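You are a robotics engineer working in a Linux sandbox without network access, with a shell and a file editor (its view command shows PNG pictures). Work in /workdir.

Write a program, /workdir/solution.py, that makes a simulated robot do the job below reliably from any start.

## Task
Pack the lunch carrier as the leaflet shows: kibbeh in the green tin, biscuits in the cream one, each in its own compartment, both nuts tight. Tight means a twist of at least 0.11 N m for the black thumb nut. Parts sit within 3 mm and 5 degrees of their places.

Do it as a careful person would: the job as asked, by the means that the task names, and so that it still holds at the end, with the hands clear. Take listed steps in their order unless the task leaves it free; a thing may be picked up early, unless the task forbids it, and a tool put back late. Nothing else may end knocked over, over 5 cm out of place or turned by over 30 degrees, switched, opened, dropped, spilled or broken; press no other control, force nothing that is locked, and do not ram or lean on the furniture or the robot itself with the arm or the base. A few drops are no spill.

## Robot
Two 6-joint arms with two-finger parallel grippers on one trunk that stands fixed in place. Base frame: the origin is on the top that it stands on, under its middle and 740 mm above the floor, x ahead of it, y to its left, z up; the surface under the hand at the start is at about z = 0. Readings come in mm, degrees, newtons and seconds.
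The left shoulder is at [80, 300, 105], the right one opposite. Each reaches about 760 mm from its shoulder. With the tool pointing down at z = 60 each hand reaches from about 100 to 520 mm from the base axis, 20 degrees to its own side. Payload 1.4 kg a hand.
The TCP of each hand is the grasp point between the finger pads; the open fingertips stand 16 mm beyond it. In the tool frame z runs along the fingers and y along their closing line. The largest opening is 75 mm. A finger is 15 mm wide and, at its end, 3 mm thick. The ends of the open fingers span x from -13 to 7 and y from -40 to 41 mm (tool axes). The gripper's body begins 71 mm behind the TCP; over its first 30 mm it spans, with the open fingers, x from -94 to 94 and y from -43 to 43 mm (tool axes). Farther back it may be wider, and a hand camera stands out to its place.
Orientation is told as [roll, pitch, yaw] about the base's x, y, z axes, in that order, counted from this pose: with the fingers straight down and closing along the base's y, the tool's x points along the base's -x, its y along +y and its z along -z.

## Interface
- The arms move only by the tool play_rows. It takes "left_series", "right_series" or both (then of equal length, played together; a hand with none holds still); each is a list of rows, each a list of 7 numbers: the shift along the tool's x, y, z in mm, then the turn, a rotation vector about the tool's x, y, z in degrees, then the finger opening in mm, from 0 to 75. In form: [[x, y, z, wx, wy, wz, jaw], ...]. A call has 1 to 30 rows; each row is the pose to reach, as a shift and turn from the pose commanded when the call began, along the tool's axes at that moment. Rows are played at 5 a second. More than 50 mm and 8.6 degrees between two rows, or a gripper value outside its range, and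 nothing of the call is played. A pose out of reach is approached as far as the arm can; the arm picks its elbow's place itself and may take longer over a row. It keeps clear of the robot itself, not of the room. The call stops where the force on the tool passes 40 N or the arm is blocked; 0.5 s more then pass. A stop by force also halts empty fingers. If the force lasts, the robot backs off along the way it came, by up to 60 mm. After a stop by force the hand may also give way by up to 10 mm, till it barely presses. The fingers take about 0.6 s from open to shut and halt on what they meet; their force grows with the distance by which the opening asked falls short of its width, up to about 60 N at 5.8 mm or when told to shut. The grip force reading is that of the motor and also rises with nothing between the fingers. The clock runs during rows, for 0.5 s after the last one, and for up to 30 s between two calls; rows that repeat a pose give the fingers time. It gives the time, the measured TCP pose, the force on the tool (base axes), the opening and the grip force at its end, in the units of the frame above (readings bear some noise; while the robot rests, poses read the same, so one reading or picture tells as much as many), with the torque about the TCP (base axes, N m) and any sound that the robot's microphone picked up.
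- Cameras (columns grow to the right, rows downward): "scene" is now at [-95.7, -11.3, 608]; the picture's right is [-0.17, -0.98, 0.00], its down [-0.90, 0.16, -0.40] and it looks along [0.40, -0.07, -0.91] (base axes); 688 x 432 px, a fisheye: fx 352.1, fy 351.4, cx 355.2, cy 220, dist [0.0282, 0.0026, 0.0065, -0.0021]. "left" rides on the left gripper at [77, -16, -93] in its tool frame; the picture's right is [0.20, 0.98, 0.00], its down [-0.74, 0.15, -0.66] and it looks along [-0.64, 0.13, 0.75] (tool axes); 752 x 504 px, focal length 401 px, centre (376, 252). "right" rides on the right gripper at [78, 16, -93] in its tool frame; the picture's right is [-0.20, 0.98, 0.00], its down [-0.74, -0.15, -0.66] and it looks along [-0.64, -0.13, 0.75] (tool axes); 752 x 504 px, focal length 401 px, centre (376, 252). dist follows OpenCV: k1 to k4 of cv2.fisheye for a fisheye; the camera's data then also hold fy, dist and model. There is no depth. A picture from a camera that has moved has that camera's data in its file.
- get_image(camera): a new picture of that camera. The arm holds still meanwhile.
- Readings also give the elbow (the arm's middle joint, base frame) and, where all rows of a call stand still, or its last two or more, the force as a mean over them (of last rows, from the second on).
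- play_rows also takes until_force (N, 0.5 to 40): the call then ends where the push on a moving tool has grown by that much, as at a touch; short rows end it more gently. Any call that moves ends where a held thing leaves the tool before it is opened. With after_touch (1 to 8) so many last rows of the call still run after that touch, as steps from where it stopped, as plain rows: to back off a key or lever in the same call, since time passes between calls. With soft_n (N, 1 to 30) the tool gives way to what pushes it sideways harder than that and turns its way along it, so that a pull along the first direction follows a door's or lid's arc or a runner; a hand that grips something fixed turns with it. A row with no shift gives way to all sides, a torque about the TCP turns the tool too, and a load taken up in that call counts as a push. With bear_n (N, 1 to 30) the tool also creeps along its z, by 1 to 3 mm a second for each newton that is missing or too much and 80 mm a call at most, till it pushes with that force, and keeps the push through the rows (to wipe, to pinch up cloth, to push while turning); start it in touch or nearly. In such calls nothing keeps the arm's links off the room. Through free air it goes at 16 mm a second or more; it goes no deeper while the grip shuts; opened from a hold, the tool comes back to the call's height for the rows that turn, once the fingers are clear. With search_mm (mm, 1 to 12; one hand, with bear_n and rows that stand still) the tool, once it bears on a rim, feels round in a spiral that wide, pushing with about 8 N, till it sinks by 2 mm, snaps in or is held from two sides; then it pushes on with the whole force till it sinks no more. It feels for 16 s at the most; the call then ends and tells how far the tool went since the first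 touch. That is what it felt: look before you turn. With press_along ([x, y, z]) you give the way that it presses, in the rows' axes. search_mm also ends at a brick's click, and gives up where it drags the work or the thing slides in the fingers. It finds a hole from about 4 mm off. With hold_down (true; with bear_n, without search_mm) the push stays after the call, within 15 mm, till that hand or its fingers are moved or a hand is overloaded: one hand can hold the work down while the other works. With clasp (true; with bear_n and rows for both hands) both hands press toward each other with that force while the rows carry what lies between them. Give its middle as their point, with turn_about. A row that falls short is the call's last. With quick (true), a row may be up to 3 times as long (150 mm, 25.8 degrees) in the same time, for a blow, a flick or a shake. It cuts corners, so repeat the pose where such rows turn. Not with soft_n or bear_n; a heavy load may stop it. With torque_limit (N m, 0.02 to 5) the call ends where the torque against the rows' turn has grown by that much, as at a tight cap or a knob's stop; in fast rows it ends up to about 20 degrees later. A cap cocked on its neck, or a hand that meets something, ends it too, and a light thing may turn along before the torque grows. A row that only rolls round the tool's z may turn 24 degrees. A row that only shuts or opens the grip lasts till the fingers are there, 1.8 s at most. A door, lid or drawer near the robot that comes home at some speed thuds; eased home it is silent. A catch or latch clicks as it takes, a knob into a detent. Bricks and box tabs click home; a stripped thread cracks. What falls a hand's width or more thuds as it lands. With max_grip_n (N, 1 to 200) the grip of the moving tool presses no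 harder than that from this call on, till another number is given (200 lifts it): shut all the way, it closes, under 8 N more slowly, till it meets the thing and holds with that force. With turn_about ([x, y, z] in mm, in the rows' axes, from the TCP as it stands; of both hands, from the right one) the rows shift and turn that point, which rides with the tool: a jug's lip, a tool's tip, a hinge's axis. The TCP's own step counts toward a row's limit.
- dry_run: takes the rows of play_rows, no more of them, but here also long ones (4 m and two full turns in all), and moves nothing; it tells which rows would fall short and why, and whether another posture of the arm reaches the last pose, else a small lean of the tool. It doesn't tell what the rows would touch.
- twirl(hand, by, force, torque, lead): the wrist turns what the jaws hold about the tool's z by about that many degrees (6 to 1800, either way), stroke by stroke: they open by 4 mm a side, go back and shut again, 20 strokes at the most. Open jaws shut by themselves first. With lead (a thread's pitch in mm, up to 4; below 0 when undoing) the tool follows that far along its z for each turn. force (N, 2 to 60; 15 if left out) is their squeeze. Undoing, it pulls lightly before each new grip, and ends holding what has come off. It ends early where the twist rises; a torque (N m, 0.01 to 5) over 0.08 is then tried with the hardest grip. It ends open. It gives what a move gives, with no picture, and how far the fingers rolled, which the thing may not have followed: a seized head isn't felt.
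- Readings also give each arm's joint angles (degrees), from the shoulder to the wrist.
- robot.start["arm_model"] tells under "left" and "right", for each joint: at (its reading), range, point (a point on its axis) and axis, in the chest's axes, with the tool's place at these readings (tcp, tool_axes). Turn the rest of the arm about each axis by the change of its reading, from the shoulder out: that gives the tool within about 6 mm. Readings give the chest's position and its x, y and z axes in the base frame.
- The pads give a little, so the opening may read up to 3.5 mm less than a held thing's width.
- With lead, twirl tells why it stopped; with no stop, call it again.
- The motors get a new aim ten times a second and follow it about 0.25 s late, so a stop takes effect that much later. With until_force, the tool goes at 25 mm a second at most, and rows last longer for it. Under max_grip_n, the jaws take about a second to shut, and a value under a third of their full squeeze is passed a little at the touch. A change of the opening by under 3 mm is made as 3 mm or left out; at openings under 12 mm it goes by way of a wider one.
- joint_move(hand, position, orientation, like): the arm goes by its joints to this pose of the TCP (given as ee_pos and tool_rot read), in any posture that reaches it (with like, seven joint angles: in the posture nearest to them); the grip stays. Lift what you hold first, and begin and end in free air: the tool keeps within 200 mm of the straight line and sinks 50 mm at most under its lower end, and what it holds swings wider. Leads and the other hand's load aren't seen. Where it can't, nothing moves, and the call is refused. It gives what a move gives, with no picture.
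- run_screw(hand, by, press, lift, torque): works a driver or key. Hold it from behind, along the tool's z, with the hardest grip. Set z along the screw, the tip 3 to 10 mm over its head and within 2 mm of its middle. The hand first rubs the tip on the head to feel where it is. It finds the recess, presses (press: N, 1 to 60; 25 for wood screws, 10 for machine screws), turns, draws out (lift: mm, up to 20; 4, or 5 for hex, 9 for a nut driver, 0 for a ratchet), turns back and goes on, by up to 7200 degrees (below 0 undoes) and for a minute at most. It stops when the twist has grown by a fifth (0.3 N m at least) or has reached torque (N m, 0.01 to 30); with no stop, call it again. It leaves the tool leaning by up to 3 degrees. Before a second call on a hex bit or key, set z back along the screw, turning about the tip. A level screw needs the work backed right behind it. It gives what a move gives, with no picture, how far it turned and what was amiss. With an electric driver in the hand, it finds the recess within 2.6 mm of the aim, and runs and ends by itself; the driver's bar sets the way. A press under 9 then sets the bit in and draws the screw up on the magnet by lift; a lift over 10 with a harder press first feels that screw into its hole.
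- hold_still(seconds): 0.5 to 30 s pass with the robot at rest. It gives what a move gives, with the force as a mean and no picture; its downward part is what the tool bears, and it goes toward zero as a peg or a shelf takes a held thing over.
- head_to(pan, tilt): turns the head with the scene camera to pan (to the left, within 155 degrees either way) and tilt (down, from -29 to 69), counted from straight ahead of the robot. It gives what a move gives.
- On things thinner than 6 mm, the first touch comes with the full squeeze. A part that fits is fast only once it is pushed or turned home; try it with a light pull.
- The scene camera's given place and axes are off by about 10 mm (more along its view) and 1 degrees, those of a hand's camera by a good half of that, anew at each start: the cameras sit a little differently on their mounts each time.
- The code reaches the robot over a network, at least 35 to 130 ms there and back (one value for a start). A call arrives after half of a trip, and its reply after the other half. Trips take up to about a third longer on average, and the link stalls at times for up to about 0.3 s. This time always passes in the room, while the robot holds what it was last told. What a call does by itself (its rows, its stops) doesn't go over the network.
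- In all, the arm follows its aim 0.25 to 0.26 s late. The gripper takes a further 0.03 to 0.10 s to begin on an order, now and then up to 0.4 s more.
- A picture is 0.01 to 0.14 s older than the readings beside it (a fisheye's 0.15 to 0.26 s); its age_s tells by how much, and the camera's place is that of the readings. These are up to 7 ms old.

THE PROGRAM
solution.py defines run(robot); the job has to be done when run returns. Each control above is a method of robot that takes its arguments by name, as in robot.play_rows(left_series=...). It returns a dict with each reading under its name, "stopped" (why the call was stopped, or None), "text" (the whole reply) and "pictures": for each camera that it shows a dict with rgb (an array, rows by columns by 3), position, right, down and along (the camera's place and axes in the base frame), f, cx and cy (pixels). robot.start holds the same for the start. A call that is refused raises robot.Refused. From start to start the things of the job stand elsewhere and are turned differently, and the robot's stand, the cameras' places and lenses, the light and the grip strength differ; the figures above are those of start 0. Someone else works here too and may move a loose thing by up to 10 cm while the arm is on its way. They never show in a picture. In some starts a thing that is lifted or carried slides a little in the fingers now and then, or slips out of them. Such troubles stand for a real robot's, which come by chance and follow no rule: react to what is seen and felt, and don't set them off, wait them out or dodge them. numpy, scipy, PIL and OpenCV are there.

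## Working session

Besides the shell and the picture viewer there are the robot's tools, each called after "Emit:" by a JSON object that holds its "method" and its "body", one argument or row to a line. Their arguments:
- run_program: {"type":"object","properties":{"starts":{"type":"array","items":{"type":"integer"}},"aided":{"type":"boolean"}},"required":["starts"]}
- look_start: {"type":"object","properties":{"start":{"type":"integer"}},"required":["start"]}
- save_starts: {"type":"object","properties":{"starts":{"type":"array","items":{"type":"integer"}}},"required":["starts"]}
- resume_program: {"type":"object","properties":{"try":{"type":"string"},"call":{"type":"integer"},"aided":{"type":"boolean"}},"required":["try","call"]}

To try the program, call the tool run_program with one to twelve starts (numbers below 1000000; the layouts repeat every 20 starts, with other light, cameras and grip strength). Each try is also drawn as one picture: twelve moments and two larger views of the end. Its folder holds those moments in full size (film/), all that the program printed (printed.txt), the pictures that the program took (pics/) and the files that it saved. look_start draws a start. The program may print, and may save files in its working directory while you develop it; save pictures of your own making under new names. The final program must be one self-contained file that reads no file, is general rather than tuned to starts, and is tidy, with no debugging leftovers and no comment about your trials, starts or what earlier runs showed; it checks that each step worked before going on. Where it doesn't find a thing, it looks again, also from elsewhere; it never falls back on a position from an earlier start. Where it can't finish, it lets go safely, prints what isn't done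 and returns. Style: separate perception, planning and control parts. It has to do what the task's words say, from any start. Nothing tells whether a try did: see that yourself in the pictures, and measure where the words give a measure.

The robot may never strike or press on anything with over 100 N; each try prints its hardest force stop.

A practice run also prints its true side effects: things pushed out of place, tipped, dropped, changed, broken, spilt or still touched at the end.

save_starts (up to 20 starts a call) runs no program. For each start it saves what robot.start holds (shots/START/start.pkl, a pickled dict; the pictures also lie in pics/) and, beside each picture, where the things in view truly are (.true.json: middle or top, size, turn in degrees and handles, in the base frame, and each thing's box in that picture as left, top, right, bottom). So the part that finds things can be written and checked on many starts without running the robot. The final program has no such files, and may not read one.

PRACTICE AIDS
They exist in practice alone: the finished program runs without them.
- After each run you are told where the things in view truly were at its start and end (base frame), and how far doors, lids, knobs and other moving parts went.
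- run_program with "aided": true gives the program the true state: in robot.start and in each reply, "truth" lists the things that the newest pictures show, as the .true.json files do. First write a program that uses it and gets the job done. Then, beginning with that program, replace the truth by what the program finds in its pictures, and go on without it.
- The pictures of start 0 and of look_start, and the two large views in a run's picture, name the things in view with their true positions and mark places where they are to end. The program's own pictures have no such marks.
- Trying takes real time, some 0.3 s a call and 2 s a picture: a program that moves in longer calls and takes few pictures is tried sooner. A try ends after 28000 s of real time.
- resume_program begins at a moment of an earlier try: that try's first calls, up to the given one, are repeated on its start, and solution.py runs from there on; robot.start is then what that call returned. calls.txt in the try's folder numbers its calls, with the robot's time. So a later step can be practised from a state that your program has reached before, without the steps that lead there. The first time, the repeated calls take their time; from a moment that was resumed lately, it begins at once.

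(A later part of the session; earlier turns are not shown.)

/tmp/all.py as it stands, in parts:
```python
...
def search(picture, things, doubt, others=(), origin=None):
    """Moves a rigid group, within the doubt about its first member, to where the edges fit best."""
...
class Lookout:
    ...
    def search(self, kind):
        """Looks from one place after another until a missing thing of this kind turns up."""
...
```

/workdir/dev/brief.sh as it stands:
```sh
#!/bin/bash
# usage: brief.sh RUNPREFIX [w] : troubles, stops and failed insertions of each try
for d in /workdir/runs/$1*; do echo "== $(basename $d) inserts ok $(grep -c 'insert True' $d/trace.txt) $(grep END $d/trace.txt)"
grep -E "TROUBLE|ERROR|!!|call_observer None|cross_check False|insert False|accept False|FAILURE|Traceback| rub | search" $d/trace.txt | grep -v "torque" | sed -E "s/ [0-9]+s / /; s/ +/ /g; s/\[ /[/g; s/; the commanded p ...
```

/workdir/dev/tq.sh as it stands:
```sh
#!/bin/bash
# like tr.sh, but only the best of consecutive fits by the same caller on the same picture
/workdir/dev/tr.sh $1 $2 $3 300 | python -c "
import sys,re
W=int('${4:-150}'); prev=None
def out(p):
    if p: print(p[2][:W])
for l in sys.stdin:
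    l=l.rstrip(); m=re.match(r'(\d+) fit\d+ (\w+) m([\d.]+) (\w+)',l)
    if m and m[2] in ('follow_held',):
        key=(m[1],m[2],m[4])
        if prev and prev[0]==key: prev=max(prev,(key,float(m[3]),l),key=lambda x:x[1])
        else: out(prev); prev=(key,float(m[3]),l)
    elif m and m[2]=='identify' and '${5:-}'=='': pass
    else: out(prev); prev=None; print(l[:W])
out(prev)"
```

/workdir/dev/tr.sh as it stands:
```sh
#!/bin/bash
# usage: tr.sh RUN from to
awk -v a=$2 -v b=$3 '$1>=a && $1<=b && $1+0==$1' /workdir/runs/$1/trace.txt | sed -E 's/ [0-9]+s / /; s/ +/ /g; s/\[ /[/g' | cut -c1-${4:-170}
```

View /tmp/a.png

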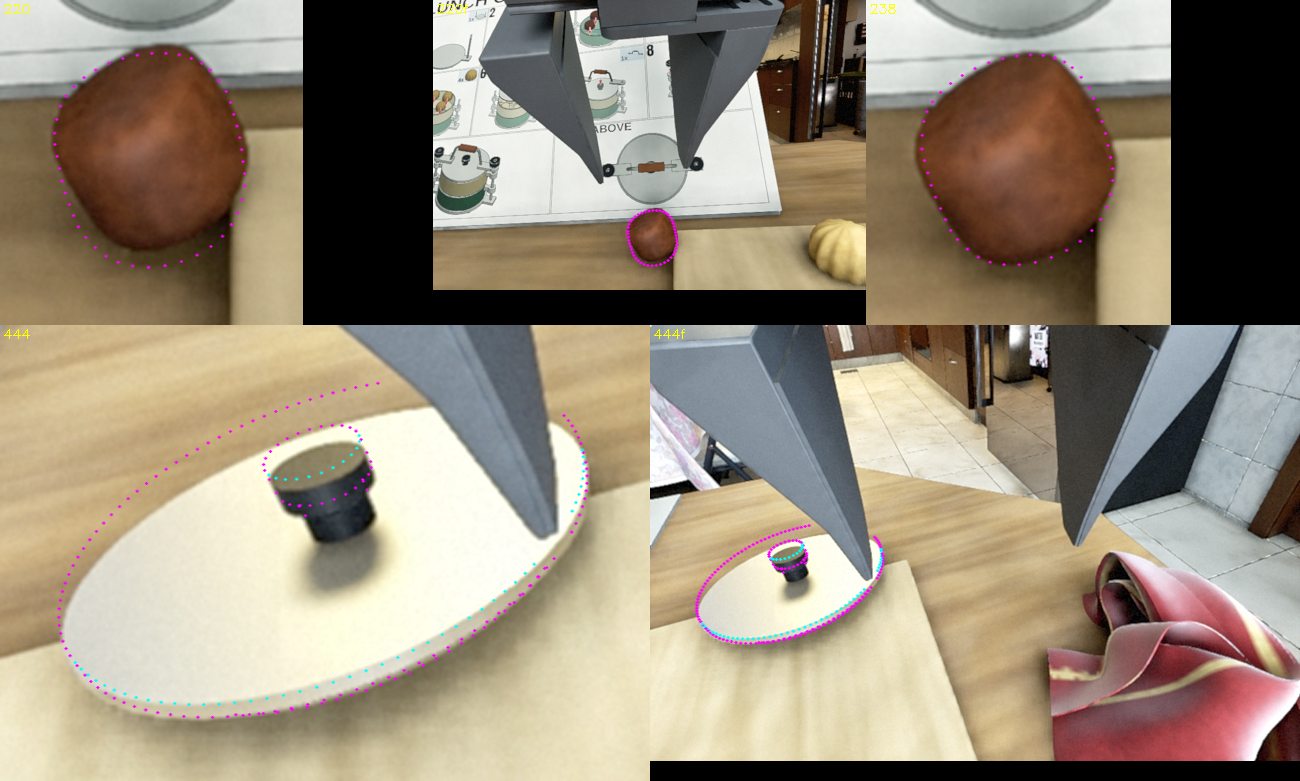

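```bash
cd /workdir
for s in 61 63 64 65 70 79 87 97 82 80; do dev/brief.sh 044_start$s 110; done
```

```text
== 044_start61 inserts ok 14 1465 2209s END real 4638s cpu 465s
342 TROUBLE advance Trouble('the kibbeh lies otherwise than it seemed')
741 TROUBLE advance Trouble('the biscuit is not where it was')
867 accept False [0.3 -0.7 2.5 0.9 -0.4 0.1]
867 TROUBLE seat Trouble('the lid does not sit as it should')
870 search_carrier lid
1013 rub True err[0. 0.1 0.6 0.2 0. 0.1]
1023 !! {'left hand out of reach, ': 'row 6 (row 6: the arm would meet the other arm; short by 16.0 mm and 3.0
1023 TROUBLE advance Halt('left hand out of reach, : row 6 (row 6: the arm would meet the other arm; short by 
1028 !! {'left hand out of reach, ': 'row 8 (row 8: the arm would meet the other arm; short by 19.0 mm and 3.0
1028 TROUBLE advance Halt('left hand out of reach, : row 8 (row 8: the arm would meet the other arm; short by 
1068 rub False err[0.4 1.1 9.4 0.3 -0.2 0.2]
1068 insert False [1. 0.1 16.7]
== 044_start63 inserts ok 14 1459 2378s END real 5372s cpu 748s
332 TROUBLE advance Trouble('the kibbeh lies otherwise than it seemed')
341 TROUBLE advance Trouble('the kibbeh lies otherwise than it seemed')
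== 044_start64 inserts ok 14 1471 2323s END real 5403s cpu 680s
193 TROUBLE advance Trouble('the kibbeh lies otherwise than it seemed')
304 TROUBLE advance Trouble('the kibbeh lies otherwise than it seemed')
313 TROUBLE advance Trouble('the kibbeh lies otherwise than it seemed')
923 rub False err[-0.4 -1.4 7. 0. -0.3 -0.2]
923 insert False [-0.1 0.5 16.4]
941 rub False err[0.7 -0.6 7.1 -0.3 -0.3 0. ]
941 insert False [-1. 0.7 17. ]
959 rub False err[0.6 -0.7 7.2 -0.3 -0.6 -0.1]
959 insert False [-0.9 0.6 17.5]
977 rub False err[-0.3 0.3 6.9 -0.4 -0.6 -0.2]
977 insert False [-0.1 0.1 18. ]
996 rub False err[-0.2 -1.1 7.6 0. -0.2 -0.2]
996 insert False [-0.8 -0.3 16.3]
1016 rub False err[1.1 -0.1 7.4 -0. -0.6 -0. ]
1016 insert False [-1.2 0.5 16.9]
1034 rub False err[0.3 -0.4 7. -0.7 -0.2 -0.2]
1034 insert False [-0.9 -0.1 16.1]
== 044_start65 inserts ok 14 1344 1971s END real 4305s cpu 430s
910 rub False err[1.9 -0.3 3.9 -0.1 -0.3 -0.3]
910 insert False [1.1 -0.3 17.7]
== 044_start70 inserts ok 14 1635 2207s END real 5044s cpu 563s
413 TROUBLE advance Trouble('the biscuit is not where it was')
812 TROUBLE advance Trouble('the nut is not where it was')
870 TROUBLE advance Trouble('the fingers met something above the nut')
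886 TROUBLE advance Trouble('the fingers met something above the nut')
901 TROUBLE advance Trouble('the fingers met something above the nut')
918 TROUBLE advance Trouble('the fingers met something above the nut')
1004 TROUBLE advance Trouble('the nut lies otherwise than it seemed')
1048 rub True err[0.4 -0.1 2. -0. 0.1 0.1]
== 044_start79 inserts ok 14 1412 2105s END real 5204s cpu 715s
877 insert False [0.2 1.8 11.1]
979 rub False err[0.5 1.2 9.2 0.4 -0.1 0.1]
979 insert False [0.2 0.9 17.3]
== 044_start87 inserts ok 14 1447 2179s END real 5221s cpu 678s
191 TROUBLE advance Trouble('the kibbeh is not where it was')
243 accept False [4.7 3.9 4.5 1.7 -2.6 0.1]
243 TROUBLE seat Trouble('the kibbeh does not sit as it should')
246 search_carrier kibbeh
613 !! {'stopped': 'stopped in row 10 (right hand): the held thing left the tool
613 TROUBLE seat Halt('stopped in row 10 (right hand): the held thing left the tool
617 search_carrier biscuit
962 rub False err[0.1 0.5 9. 0.3 -0. 0.2]
962 insert False [-1.4 -0.3 16.4]
980 rub False err[0.8 1.2 9.7 0.5 -0.2 -0.1]
980 insert False [-0.5 0.9 18.2]
997 rub False err[0.8 0.7 9. 0.3 -0.1 0.1]
997 insert False [-1.2 0.7 16. ]
== 044_start97 inserts ok 14 1512 2256s END real 4714s cpu 507s
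184 TROUBLE advance Trouble('the kibbeh lies otherwise than it seemed')
336 TROUBLE advance Trouble('the kibbeh lies otherwise than it seemed')
875 !! {'stopped': 'stopped in row 5 (left hand): the held thing left the tool
875 TROUBLE seat Halt('stopped in row 5 (left hand): the held thing left the tool
984 !! {'right hand out of reach, ': "row 4 (row 4: the arm would meet the robot's body; short by 4.0 mm and 1
984 TROUBLE advance Halt("right hand out of reach, : row 4 (row 4: the arm would meet the robot's body; short 
991 !! {'right hand out of reach, ': "row 4 (row 4: the arm would meet the robot's body; short by 4.0 mm and 0
991 TROUBLE advance Halt("right hand out of reach, : row 4 (row 4: the arm would meet the robot's body; short 
992 !! {'right hand out of reach, ': "row 1 (row 1: the arm would meet the robot's body; short by 9.0 mm and 2
992 TROUBLE recover Halt("right hand out of reach, : row 1 (row 1: the arm would meet the robot's body; short 
993 !! {'right hand out of reach, ': "row 1 (row 1: the arm would meet the robot's body; short by 10.0 mm and 
993 TROUBLE advance Halt("right hand out of reach, : row 1 (row 1: the arm would meet the robot's body; short 
994 !! {'right hand out of reach, ': "row 1 (row 1: the arm would meet the robot's body; short by 9.0 mm and 2
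994 TROUBLE recover Halt("right hand out of reach, : row 1 (row 1: the arm would meet the robot's body; short 
998 !! {'right hand out of reach, ': "row 4 (row 4: the arm would meet the robot's body; short by 6.0 mm and 0
998 TROUBLE advance Halt("right hand out of reach, : row 4 (row 4: the arm would meet the robot's body; short 
1009 TROUBLE advance Trouble('the fingers met something above the nut')
1015 !! {'right hand out of reach, ': "row 4 (row 4: the arm would meet the robot's body; short by 9.0 mm and 
1015 TROUBLE advance Halt("right hand out of reach, : row 4 (row 4: the arm would meet the robot's body; short
== 044_start82 inserts ok 14 1394 1895s END real 4087s cpu 352s
854 TROUBLE advance Trouble('the nut is not where it was')
939 rub False err[1.5 0.2 7.9 -0.1 -0.7 -0.1]
939 insert False [-0.6 -1.3 16. ]
== 044_start80 inserts ok 14 1479 2216s END real 4987s cpu 598s
141 TROUBLE advance Trouble('the kibbeh is not where it was')
```

```bash
cd /workdir; dev/tq.sh 044_start64 898 930 135 | cut -c1-135; echo ...; grep -E "insert|rub" runs/044_start64/trace.txt | awk '$1>1034 && $1<1110' | cut -c1-100; echo; dev/tq.sh 044_start70 858 886 130
```

```text
900 descend left -1.2 err[-0.6 -0.7 -1.2 0.1 -0. -0.2]
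901 grip jaw0 gap24.1 f50.3
904 fit663 follow_held m0.91 nut err[-2.2 -1.1 3.9] t1.0/0
904 seat [78. 0. 103.9] heading18
907 fit664 follow_held m0.87 nut err[0.6 0.8 1.3] t0.1/1
907 fit665 measure m0.72 frame err[1.2 0.1 1. ] y0.5 t0.5/0 handle err[0.7 0.3 -0.6] y0.7 t0.7/1
910 descend left 0.0 err[-0.4 -0.6 0. 0. 0.1 -0.2]
912 fit666 follow_held m0.89 nut err[0.4 0.1 1.2] t0.4/1
912 fit667 measure m0.69 frame err[1.1 -0.9 0.8] y0.6 t0.4/0 handle err[0.1 -0.7 -0.2] y0.6 t1.0/1
919 descend left 6.8 err[0.2 0.1 6.8 -0.1 -0.2 0.4]
923 rub False err[-0.4 -1.4 7. 0. -0.3 -0.2]
923 insert False [-0.1 0.5 16.4]
926 fit668 follow_held m0.90 nut err[0.7 0.6 0.5] t0.3/1
926 fit669 measure m0.78 frame err[1.1 -0.6 0.6] y0.6 t0.7/0 handle err[-0. -0.5 -0. ] y0.6 t1.3/1
928 descend left -0.3 err[0.8 1.2 -0.3 0.2 0.5 0.1]
930 fit670 follow_held m0.86 nut err[0.4 0.9 0.8] t0.5/1
930 fit671 measure m0.79 frame err[1.4 -0.3 0.6] y0.6 t0.6/0 handle err[0.3 -0.2 -0.1] y0.5 t1.5/1
...
1053 1622s insert True [-0.1 -1.9 -0.2]
1096 1672s insert True [-0.6 -0.2  0.5]

859 fit461 examine m0.85 nut err[3.2 -2.1 4.5] t2.9/180
859 choose left lean38 cost6.9 at[156.2 -270.1 14.5]
862 fit462 examine m0.88 nut err[3.1 -1.9 4.9] t0.3/180
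870 descend left 5.1 err[0.1 -0.6 5.1 -0.4 0.3 -0. ]
870 TROUBLE advance Trouble('the fingers met something above the nut')
870 recover Trouble('the fingers met something above the nut')
874 take_stock nut err[3.1 -1.9 4.9] t0.0/180; frame err[0.3 -0.6 0. ] y0.4 t0.0/0; green tin err[0.4 -0.6 0. ] y0.4 t0.0/0; kibbe
874 advance nut
874 choose right lean30 cost3.5 at[156.1 -269.9 14.9]
877 fit464 examine m0.85 nut err[-1.6 1.1 -4.6] t0.4/180
877 choose right lean38 cost7.8 at[151.4 -266.9 5.4]
880 fit465 examine m0.82 nut err[-0.4 0.3 -6. ] t0.3/180
886 descend left 6.3 err[0.4 -0.2 6.3 0. -0. 0.2]
886 TROUBLE advance Trouble('the fingers met something above the nut')
886 recover Trouble('the fingers met something above the nut')
```

```bash
cd /workdir; dev/tq.sh 044_start97 978 1050 125 | grep -v -E "take_stock|recover|advance nut|TROUBLE advance Halt"
```

```text
980 fit536 measure m0.81 frame err[-0.3 3.4 1.7] y-0.1 t0.8/0 nut err[0.7 2.4 1. ] t1.5/0
980 accept True [-0.2 -0.3 -0.1 0.6 -0.3 0.2]
980 choose right lean24 cost2.2 at[39.7 -73.2 12.6]
983 fit537 examine m0.88 nut err[-1.4 3.6 0.7] t1.2/0
983 choose right lean25 cost2.0 at[40.6 -71.4 10.7]
984 !! {'right hand out of reach, approached as far as the arm can': "row 4 (row 4: the arm would meet the robot's body; shor
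987 choose right lean25 cost2.6 at[40.6 -71.4 10.7]
990 fit539 examine m0.85 nut err[-1.7 3.5 0.6] t1.3/0
990 choose right lean25 cost2.2 at[40.3 -71.5 10.6]
991 !! {'right hand out of reach, approached as far as the arm can': "row 4 (row 4: the arm would meet the robot's body; shor
992 !! {'right hand out of reach, approached as far as the arm can': "row 1 (row 1: the arm would meet the robot's body; shor
992 choose right lean30 cost2.7 at[40.3 -71.5 10.6]
993 !! {'right hand out of reach, approached as far as the arm can': "row 1 (row 1: the arm would meet the robot's body; shor
994 !! {'right hand out of reach, approached as far as the arm can': "row 1 (row 1: the arm would meet the robot's body; shor
994 choose right lean35 cost2.8 at[40.3 -71.5 10.6]
997 fit540 examine m0.94 nut err[0.1 3.2 -0.2] t1.1/0
997 choose right lean35 cost2.4 at[42.1 -71.8 9.8]
998 !! {'right hand out of reach, approached as far as the arm can': "row 4 (row 4: the arm would meet the robot's body; shor
1001 choose right lean38 cost3.2 at[42.1 -71.8 9.8]
1004 fit542 examine m0.92 nut err[-1.9 2. -0.1] t1.7/0
1004 choose right lean38 cost3.0 at[40.1 -73. 9.9]
1007 fit543 examine m0.93 nut err[-1.2 2. 0.1] t0.3/0
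1009 descend left 21.9 err[0.6 -1.4 21.9 -0.1 -0.4 0. ]
1009 TROUBLE advance Trouble('the fingers met something above the nut')
1011 choose right lean30 cost3.3 at[40.8 -73. 10.1]
1014 fit545 examine m0.95 nut err[-2.2 1.8 1.1] t0.5/0
1014 choose right lean30 cost3.0 at[39.8 -73.2 11.1]
1015 !! {'right hand out of reach, approached as far as the arm can': "row 4 (row 4: the arm would meet the robot's body; sho
1017 choose left lean30 cost3.7 at[39.8 -73.2 11.1]
1021 fit547 examine m0.94 nut err[1.2 1.7 6.2] t0.6/0
1021 choose left lean35 cost6.5 at[43.2 -73.3 16.2]
1025 fit548 examine m0.93 nut err[2.2 1.1 4.5] t1.3/0
1033 descend left -0.5 err[0.3 0. -0.5 -0.2 0. 0. ]
1034 grip jaw0 gap24.4 f57.7
1037 fit549 follow_held m0.88 nut err[1.3 0.3 5. ] t1.7/0
1037 seat [78. 0. 103.9] heading-102
1041 fit550 follow_held m0.91 nut err[3.2 1. -1.2] t0.5/1
1041 fit551 measure m0.78 frame err[0.2 1.8 -1.8] y0.2 t0.7/0 nut err[1.5 1.6 -2. ] t1.2/0
1045 descend left 1.4 err[-1.1 -0.6 1.4 0. 0.2 -0.2]
1047 fit552 follow_held m0.91 nut err[2.3 0.7 -1.5] t1.0/1
1047 fit553 measure m0.79 frame err[-0.3 1.2 -1.6] y-0.0 t0.7/0 nut err[0.6 0.9 -1.9] t1.2/0
```

```bash
cd /workdir; wc -l src/*.py; cat src/b_models.py
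```

```text
   191 src/a_geometry.py
   304 src/b_models.py
   232 src/c_vision.py
   484 src/d_survey.py
   160 src/e_calibration.py
   419 src/f_planning.py
   222 src/g_control.py
   563 src/h_job.py
  2575 total


# ======================================================================================
# Models of the things and of the robot
# ======================================================================================

def turned(profile, x=0.0):
    """Corners of a body of revolution about an upright axis, from pairs of radius and height."""
    count = max(12, int(np.pi / np.arccos(1 - 0.08 / max(radius for radius, _ in profile))))
    angles = np.arange(count) * 2 * np.pi / count
    return np.array([(x + radius * np.cos(angle), radius * np.sin(angle), z)
                     for radius, z in profile for angle in angles])


def cylinder(radius, low, high, x=0.0):
    return turned([(radius, low), (radius, high)], x)


def box(xs, ys, zs):
    return np.array(list(itertools.product(xs, ys, zs)), float)


def rod(start, end, radius, count=12):
    """Corners of a round bar between two points."""
    across = np.linalg.svd(np.subtract(end, start)[None])[2][1:]
    angles = np.arange(count) * 2 * np.pi / count
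    ring = radius * np.stack([np.cos(angles), np.sin(angles)], 1) @ across
    return np.concatenate([ring + start, ring + end])


def wire(path, radius):
    """Corners of each piece of a round wire that is bent along a path in the plane y = 0."""
    ways = unit(np.gradient(np.cumsum([np.zeros(3), *unit(np.diff(path, axis=0))], axis=0), axis=0))
    angles = np.arange(12)[:, None] * np.pi / 6
    rings = [point + radius * (np.cos(angles) * [0, 1, 0] + np.sin(angles) * np.cross(way, [0, 1, 0]))
             for point, way in zip(path, ways)]
    return [np.concatenate(pair) for pair in zip(rings, rings[1:])]


class Solid:
    """A convex body given by its corners, perhaps with a convex hollow that opens on its faces."""

    def __init__(self, corners, hollow=None):
        self.hull = ConvexHull(corners)
        self.corners = corners
        self.planes = np.unique(self.hull.equations.round(5), axis=0)
        self.middle = (corners.min(0) + corners.max(0)) / 2
        self.radius = length(corners - self.middle).max()
        self.hollow = None if hollow is None else Solid(hollow)

    def distance(self, points):
        """How far points are outside, or at least that far; below zero inside."""
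        outside = (points @ self.planes[:, :3].T + self.planes[:, 3]).max(-1)
        return outside if self.hollow is None else np.maximum(outside, -self.hollow.distance(points))

    def passage(self, eye, rays, grow):
        """The shares of each ray at which it enters and leaves the body."""
        rates = rays @ self.planes[:, :3].T
        shares = (grow - self.planes[:, :3] @ eye - self.planes[:, 3]) / np.where(rates == 0, 1e-9, rates)
        return np.where(rates < 0, shares, 0).max(1), np.where(rates >= 0, shares, 1).min(1)

    def hides(self, eye, rays, grow):
        enters, leaves = self.passage(eye, rays, grow)
        hidden = enters < leaves
        if self.hollow is not None:
            first, last = self.hollow.passage(eye, rays, 0.3 + abs(grow))
            hidden &= (first > enters) | (last < leaves)
        return hidden

    def ridges(self):
        """Each edge as its two ends and the outward normals of the two faces that meet there."""
        found = []
        for body in filter(None, (self, self.hollow)):
            faces, corners = body.hull.equations, body.hull.simplices
            flush = np.abs(faces[:, None] - self.planes).max(2).min(1) < 1e-3
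            normals = np.where(flush[:, None], 1, -1) * faces[:, :3]
            for first, slot in itertools.product(range(len(faces)), range(3)):
                second = body.hull.neighbors[first, slot]
                if first < second and normals[first] @ normals[second] < 0.9999:
                    found.append([*body.corners[np.delete(corners[first], slot)], normals[first], normals[second]])
        return np.array(found)


class Shape:
    """A union of solids, with points along its edges for matching pictures and for keeping clear."""

    SPACING = 4.0

    def __init__(self, *solids):
        self.solids = [solid if isinstance(solid, Solid) else Solid(solid) for solid in solids]
        self.corners = np.concatenate([solid.corners for solid in self.solids])
        self.middle = (self.corners.min(0) + self.corners.max(0)) / 2
        self.radius = length(self.corners - self.middle).max()

    def edges(self):
        """Rows of a point, the stretch of edge it stands for and the two normals there."""
        kept = []
        for solid in self.solids:
            rows = np.array([[start + (index + 0.5) / count * (end - start), (end - start) / count, first, second]
                             for start, end, first, second in solid.ridges()
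                             for count in [int(np.ceil(length(end - start) / self.SPACING))]
                             for index in range(count)])
            for other in self.solids:
                if other is not solid:
                    probes = rows[:, :1] + 0.3 * rows[:, 2:] - 0.1 * rows[:, :1:-1]
                    rows = rows[other.distance(probes).min(1) > 0]
            kept.append(rows)
        return np.concatenate(kept)

    def cloud(self):
        """Surface points about 3 mm apart."""
        points = np.concatenate([self.edges[:, 0], self.corners])
        return points[np.unique(np.round(points / 3.5), axis=0, return_index=True)[1]]

    def edges_seen_from(self, eye):
        """Points and stretches of the edges that face an eye, and which of them are outlines."""
        points, stretches, normals = self.edges[:, 0], self.edges[:, 1], self.edges[:, 2:]
        facing = (np.einsum("nfi,ni->nf", normals, eye - points) > 0).sum(1)
        sharp = (normals[:, 0] * normals[:, 1]).sum(1) < 0.5
        seen = (facing == 1) | (sharp & (facing == 2))
        return points[seen], stretches[seen], facing[seen] == 1

    def hides(self, eye, points, grow):
        """Which points the shape, grown by a margin, hides from an eye."""
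        rays = points - eye
        directions = unit(rays)
        hidden = np.zeros(len(points), bool)
        for solid in self.solids:
            offset = solid.middle - eye
            near = offset @ offset - (directions @ offset) ** 2 < (solid.radius + 2 * abs(grow)) ** 2
            near &= ~hidden
            if near.any():
                hidden[near] = solid.hides(eye, rays[near], grow)
        return hidden

    def distance(self, points):
        """How far each point is from the shape, at least."""
        return np.min([solid.distance(points) for solid in self.solids], 0)

    def clearance(self, pose, points, enough=30.0):
        """How far the shape, at a pose, keeps from all these points; no more than enough."""
        local = (points - pose[:3, 3]) @ pose[:3, :3]
        local = local[np.all((local > self.corners.min(0) - enough) & (local < self.corners.max(0) + enough), 1)]
        return float(self.distance(local).min(initial=enough))

    def lowest(self, pose):
        return float((self.corners @ pose[2, :3]).min() + pose[2, 3])


POST_X, POST_TOP, LID_TOP, NUT_SEAT, THREAD_START = 78.0, 112.0, 92.0, 97.7, 103.9
BOARD_HEIGHT = 8.0
ENDS = (1, -1)


def frame_shape():
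    return Shape(cylinder(63, 0, 8), box((-88, 88), (-11, 11), (0, 8)),
                 *[turned([(3, 8), (3, POST_TOP - 0.8), (2.2, POST_TOP)], end * POST_X) for end in ENDS])


def tin_shape():
    return Shape(Solid(cylinder(60, 0, 40), cylinder(57, 4, 40)),
                 box((-57, 57), (-1.5, 1.5), (4, 13.5)), box((-1.5, 1.5), (-57, 57), (4, 13.5)),
                 *[Solid(cylinder(9, 22, 34, end * POST_X), cylinder(4, 22, 34, end * POST_X)) for end in ENDS],
                 *[box((end * 59, end * 71), (-6, 6), (24, 32)) for end in ENDS])


def lid_shape():
    return Shape(cylinder(55, 0, 6), cylinder(60.3, 6, 10), cylinder(7.5, 10, 20), cylinder(10.8, 20, 28))


def handle_shape():
    grip = turned([(radius, end * half) for radius, half in ((6.5, 23), (7.55, 22.55), (8, 21.5)) for end in ENDS])
    solids = [apply(pose_of(about_y(90), (0, 0, 45.6)), grip)]
    leg = np.array([(41.8, 0, 5), (34.7, 0, 36.5), (33.3, 0, 40.3), (30.8, 0, 43.3), (27.4, 0, 45.1), (22, 0, 45.6)])
    for end in ENDS:
        solids += [Solid(cylinder(11, 0, 6, end * POST_X), cylinder(4.1, 0, 6, end * POST_X)),
                   box((end * 36.2, end * 73), (-9.4, 9.4), (0, 6)), *wire(leg * [end, 1, 1], 2.75)]
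    return Shape(*solids)


def nut_shape():
    return Shape(Solid(cylinder(12.8, 7, 19), cylinder(3.3, 7, 19)), Solid(cylinder(7.4, 0, 7), cylinder(3.3, 0, 7)))


def kibbeh_shape():
    return Shape(turned([(11.5, 0), (15, 1.6), (16.4, 5), (16.9, 13), (16.4, 21), (15, 24.4), (11.5, 26)]))


def biscuit_shape():
    return Shape(turned([(15, 0), (17, 4), (17, 10), (15, 17), (10.5, 23), (5, 25.7), (1, 26)]))


FINGER_TIP = np.concatenate([box((-7, 6), (0, 2.5), [15]), box((-14, 6), (0, 4.5), [5]), box((-35, 6), (0, 9), [-18])])
FINGER_ROOT = np.concatenate([box((-35, 6), (0, 9), [-18]), box((-54, 6), (0, 18), [-39]),
                              box((-70, 6), (0, 25), [-55, -71])])
HAND_BODY = [Solid(box((-94, 94), (-43, 43), (-101, -71))), Solid(rod((-44, 0, -100), (-44, 0, -200), 42, 8)),
             Solid(box((-40, 100), (-36, 36), (-135, -76)))]


@functools.lru_cache(maxsize=None)
def finger_shape(gap):
    return Shape(*[(piece + [0, gap / 2, 0]) * [1, end, 1] for piece in (FINGER_TIP, FINGER_ROOT) for end in ENDS])


HAND = Shape(*HAND_BODY)


def arm_shape(kinematics, joints):
    """The links of an arm, somewhat thicker than they are, in the base frame."""
    places = kinematics.joint_places(joints)
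    return Shape(*[rod(start - 40 * unit(end - start), end + 45 * unit(end - start), 58, 8)
                   for start, end in zip(places, places[1:])])


MAST = Shape(turned([(54, 0), (54, 45), (49, 64), (35, 103)]), rod((0, 0, 30), (-150, 0, 570), 28, 8))
STANDS = Shape(*[piece for y in (300, -300)
                 for piece in (box((23, 97), (y - 102, y + 102), (0, 8)), rod((60, y, 0), (60, y, 105), 50, 12))])
FIXTURES = np.concatenate([MAST.cloud, STANDS.cloud])


def disc_points(radii, *heights):
    return np.array([(radius * np.cos(angle), radius * np.sin(angle), z)
                     for z in heights for radius in radii for angle in np.radians(np.arange(0, 360, 30))])


@dataclass(eq=False)
class Kind:
    """What a sort of thing looks like.

    tint is its colour against the table's wood, as logarithms of brightness, red over green and green
    over blue; patch holds points that show this colour, and spot the radii within which and beyond
    which it is seen and not seen from above. turns are the yaws at which it looks the same, tilts the
    ways in which it may lie; contrast weighs the tints so that a small thing differs by 1 from its ground.
    """
    name: str
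    count: int
    shape: Shape
    tint: tuple
    leeway: tuple
    patch: np.ndarray
    spot: tuple
    turns: tuple = tuple(range(0, 360, 15))
    tilts: tuple = (0,)
    contrast: tuple = (0, 0, 0)

    @property
    def round(self):
        return len(self.turns) > 2

    @property
    def small(self):
        return bool(self.shape.radius < 40)


FRAME = Kind("frame", 1, frame_shape(), (0.08, -0.21, -0.31), (0.3, 0.08, 0.08), disc_points((20, 45), 8), (52, 75), (0, 180))
GREEN_TIN = Kind("green tin", 1, tin_shape(), (-0.7, -1.3, 0.05), (0.6, 0.5, 0.25), disc_points((20, 45), 28), (52, 85), (0, 180))
CREAM_TIN = Kind("cream tin", 1, GREEN_TIN.shape, (0.1, -0.17, -0.02), (0.6, 0.045, 0.1), GREEN_TIN.patch, (52, 85), (0, 180))
LID = Kind("lid", 1, lid_shape(), (-0.3, -0.16, -0.24), (0.45, 0.07, 0.09), disc_points((35, 50), 9), (50, 70))
HANDLE = Kind("handle", 1, handle_shape(), (-0.05, 0.35, 0.4), (0.4, 0.2, 0.3), box((-16, -8, 0, 8, 16), (-2, 2), [46]), (7, 30), (0, 180), tilts=(0, 94))
KIBBEH = Kind("kibbeh", 4, kibbeh_shape(), (-0.85, 0.4, 0.05), (0.35, 0.13, 0.2), disc_points((4, 10), 13, 5, 21), (13, 28), tilts=(0, 57, 90), contrast=(-0.5, 3, 0))
BISCUIT = Kind("biscuit", 4, biscuit_shape(), (0.6, -0.11, 0.05), (0.55, 0.15, 0.3), disc_points((4, 8), 13), (14, 26), contrast=(1.5, -7.5, 5))
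NUT = Kind("nut", 2, nut_shape(), (-1.9, -0.24, -0.43), (0.55, 0.17, 0.2), disc_points((4, 7), 12), (9, 22), tuple(range(0, 360, 6)), tilts=(0, 90, 180), contrast=(-1.5, 0, 0))
FOOD = (KIBBEH, BISCUIT)
KINDS = (FRAME, GREEN_TIN, CREAM_TIN, LID, HANDLE, KIBBEH, BISCUIT, NUT)


@dataclass(eq=False)
class Thing:
    """A thing with its pose and the doubt about that; it is sure once a hand camera has seen it.

    views are the last pictures from which it was judged how the thing lies.
    """
    kind: Kind
    pose: np.ndarray
    doubt: np.ndarray = None
    sure: bool = False
    views: tuple = ()

    @property
    def shape(self):
        return self.kind.shape

    @property
    def middle(self):
        return apply(self.pose, self.shape.middle)

    @property
    def heart(self):
        """The middle of its coloured patch."""
        return apply(self.pose, self.kind.patch.mean(0))

    @property
    def bottom(self):
        return self.shape.lowest(self.pose)

    @property
    def top(self):
        return float(apply(self.pose, self.shape.corners)[:, 2].max())

    @property
    def standing(self):
        return tilt_of(self.pose) < 35
```

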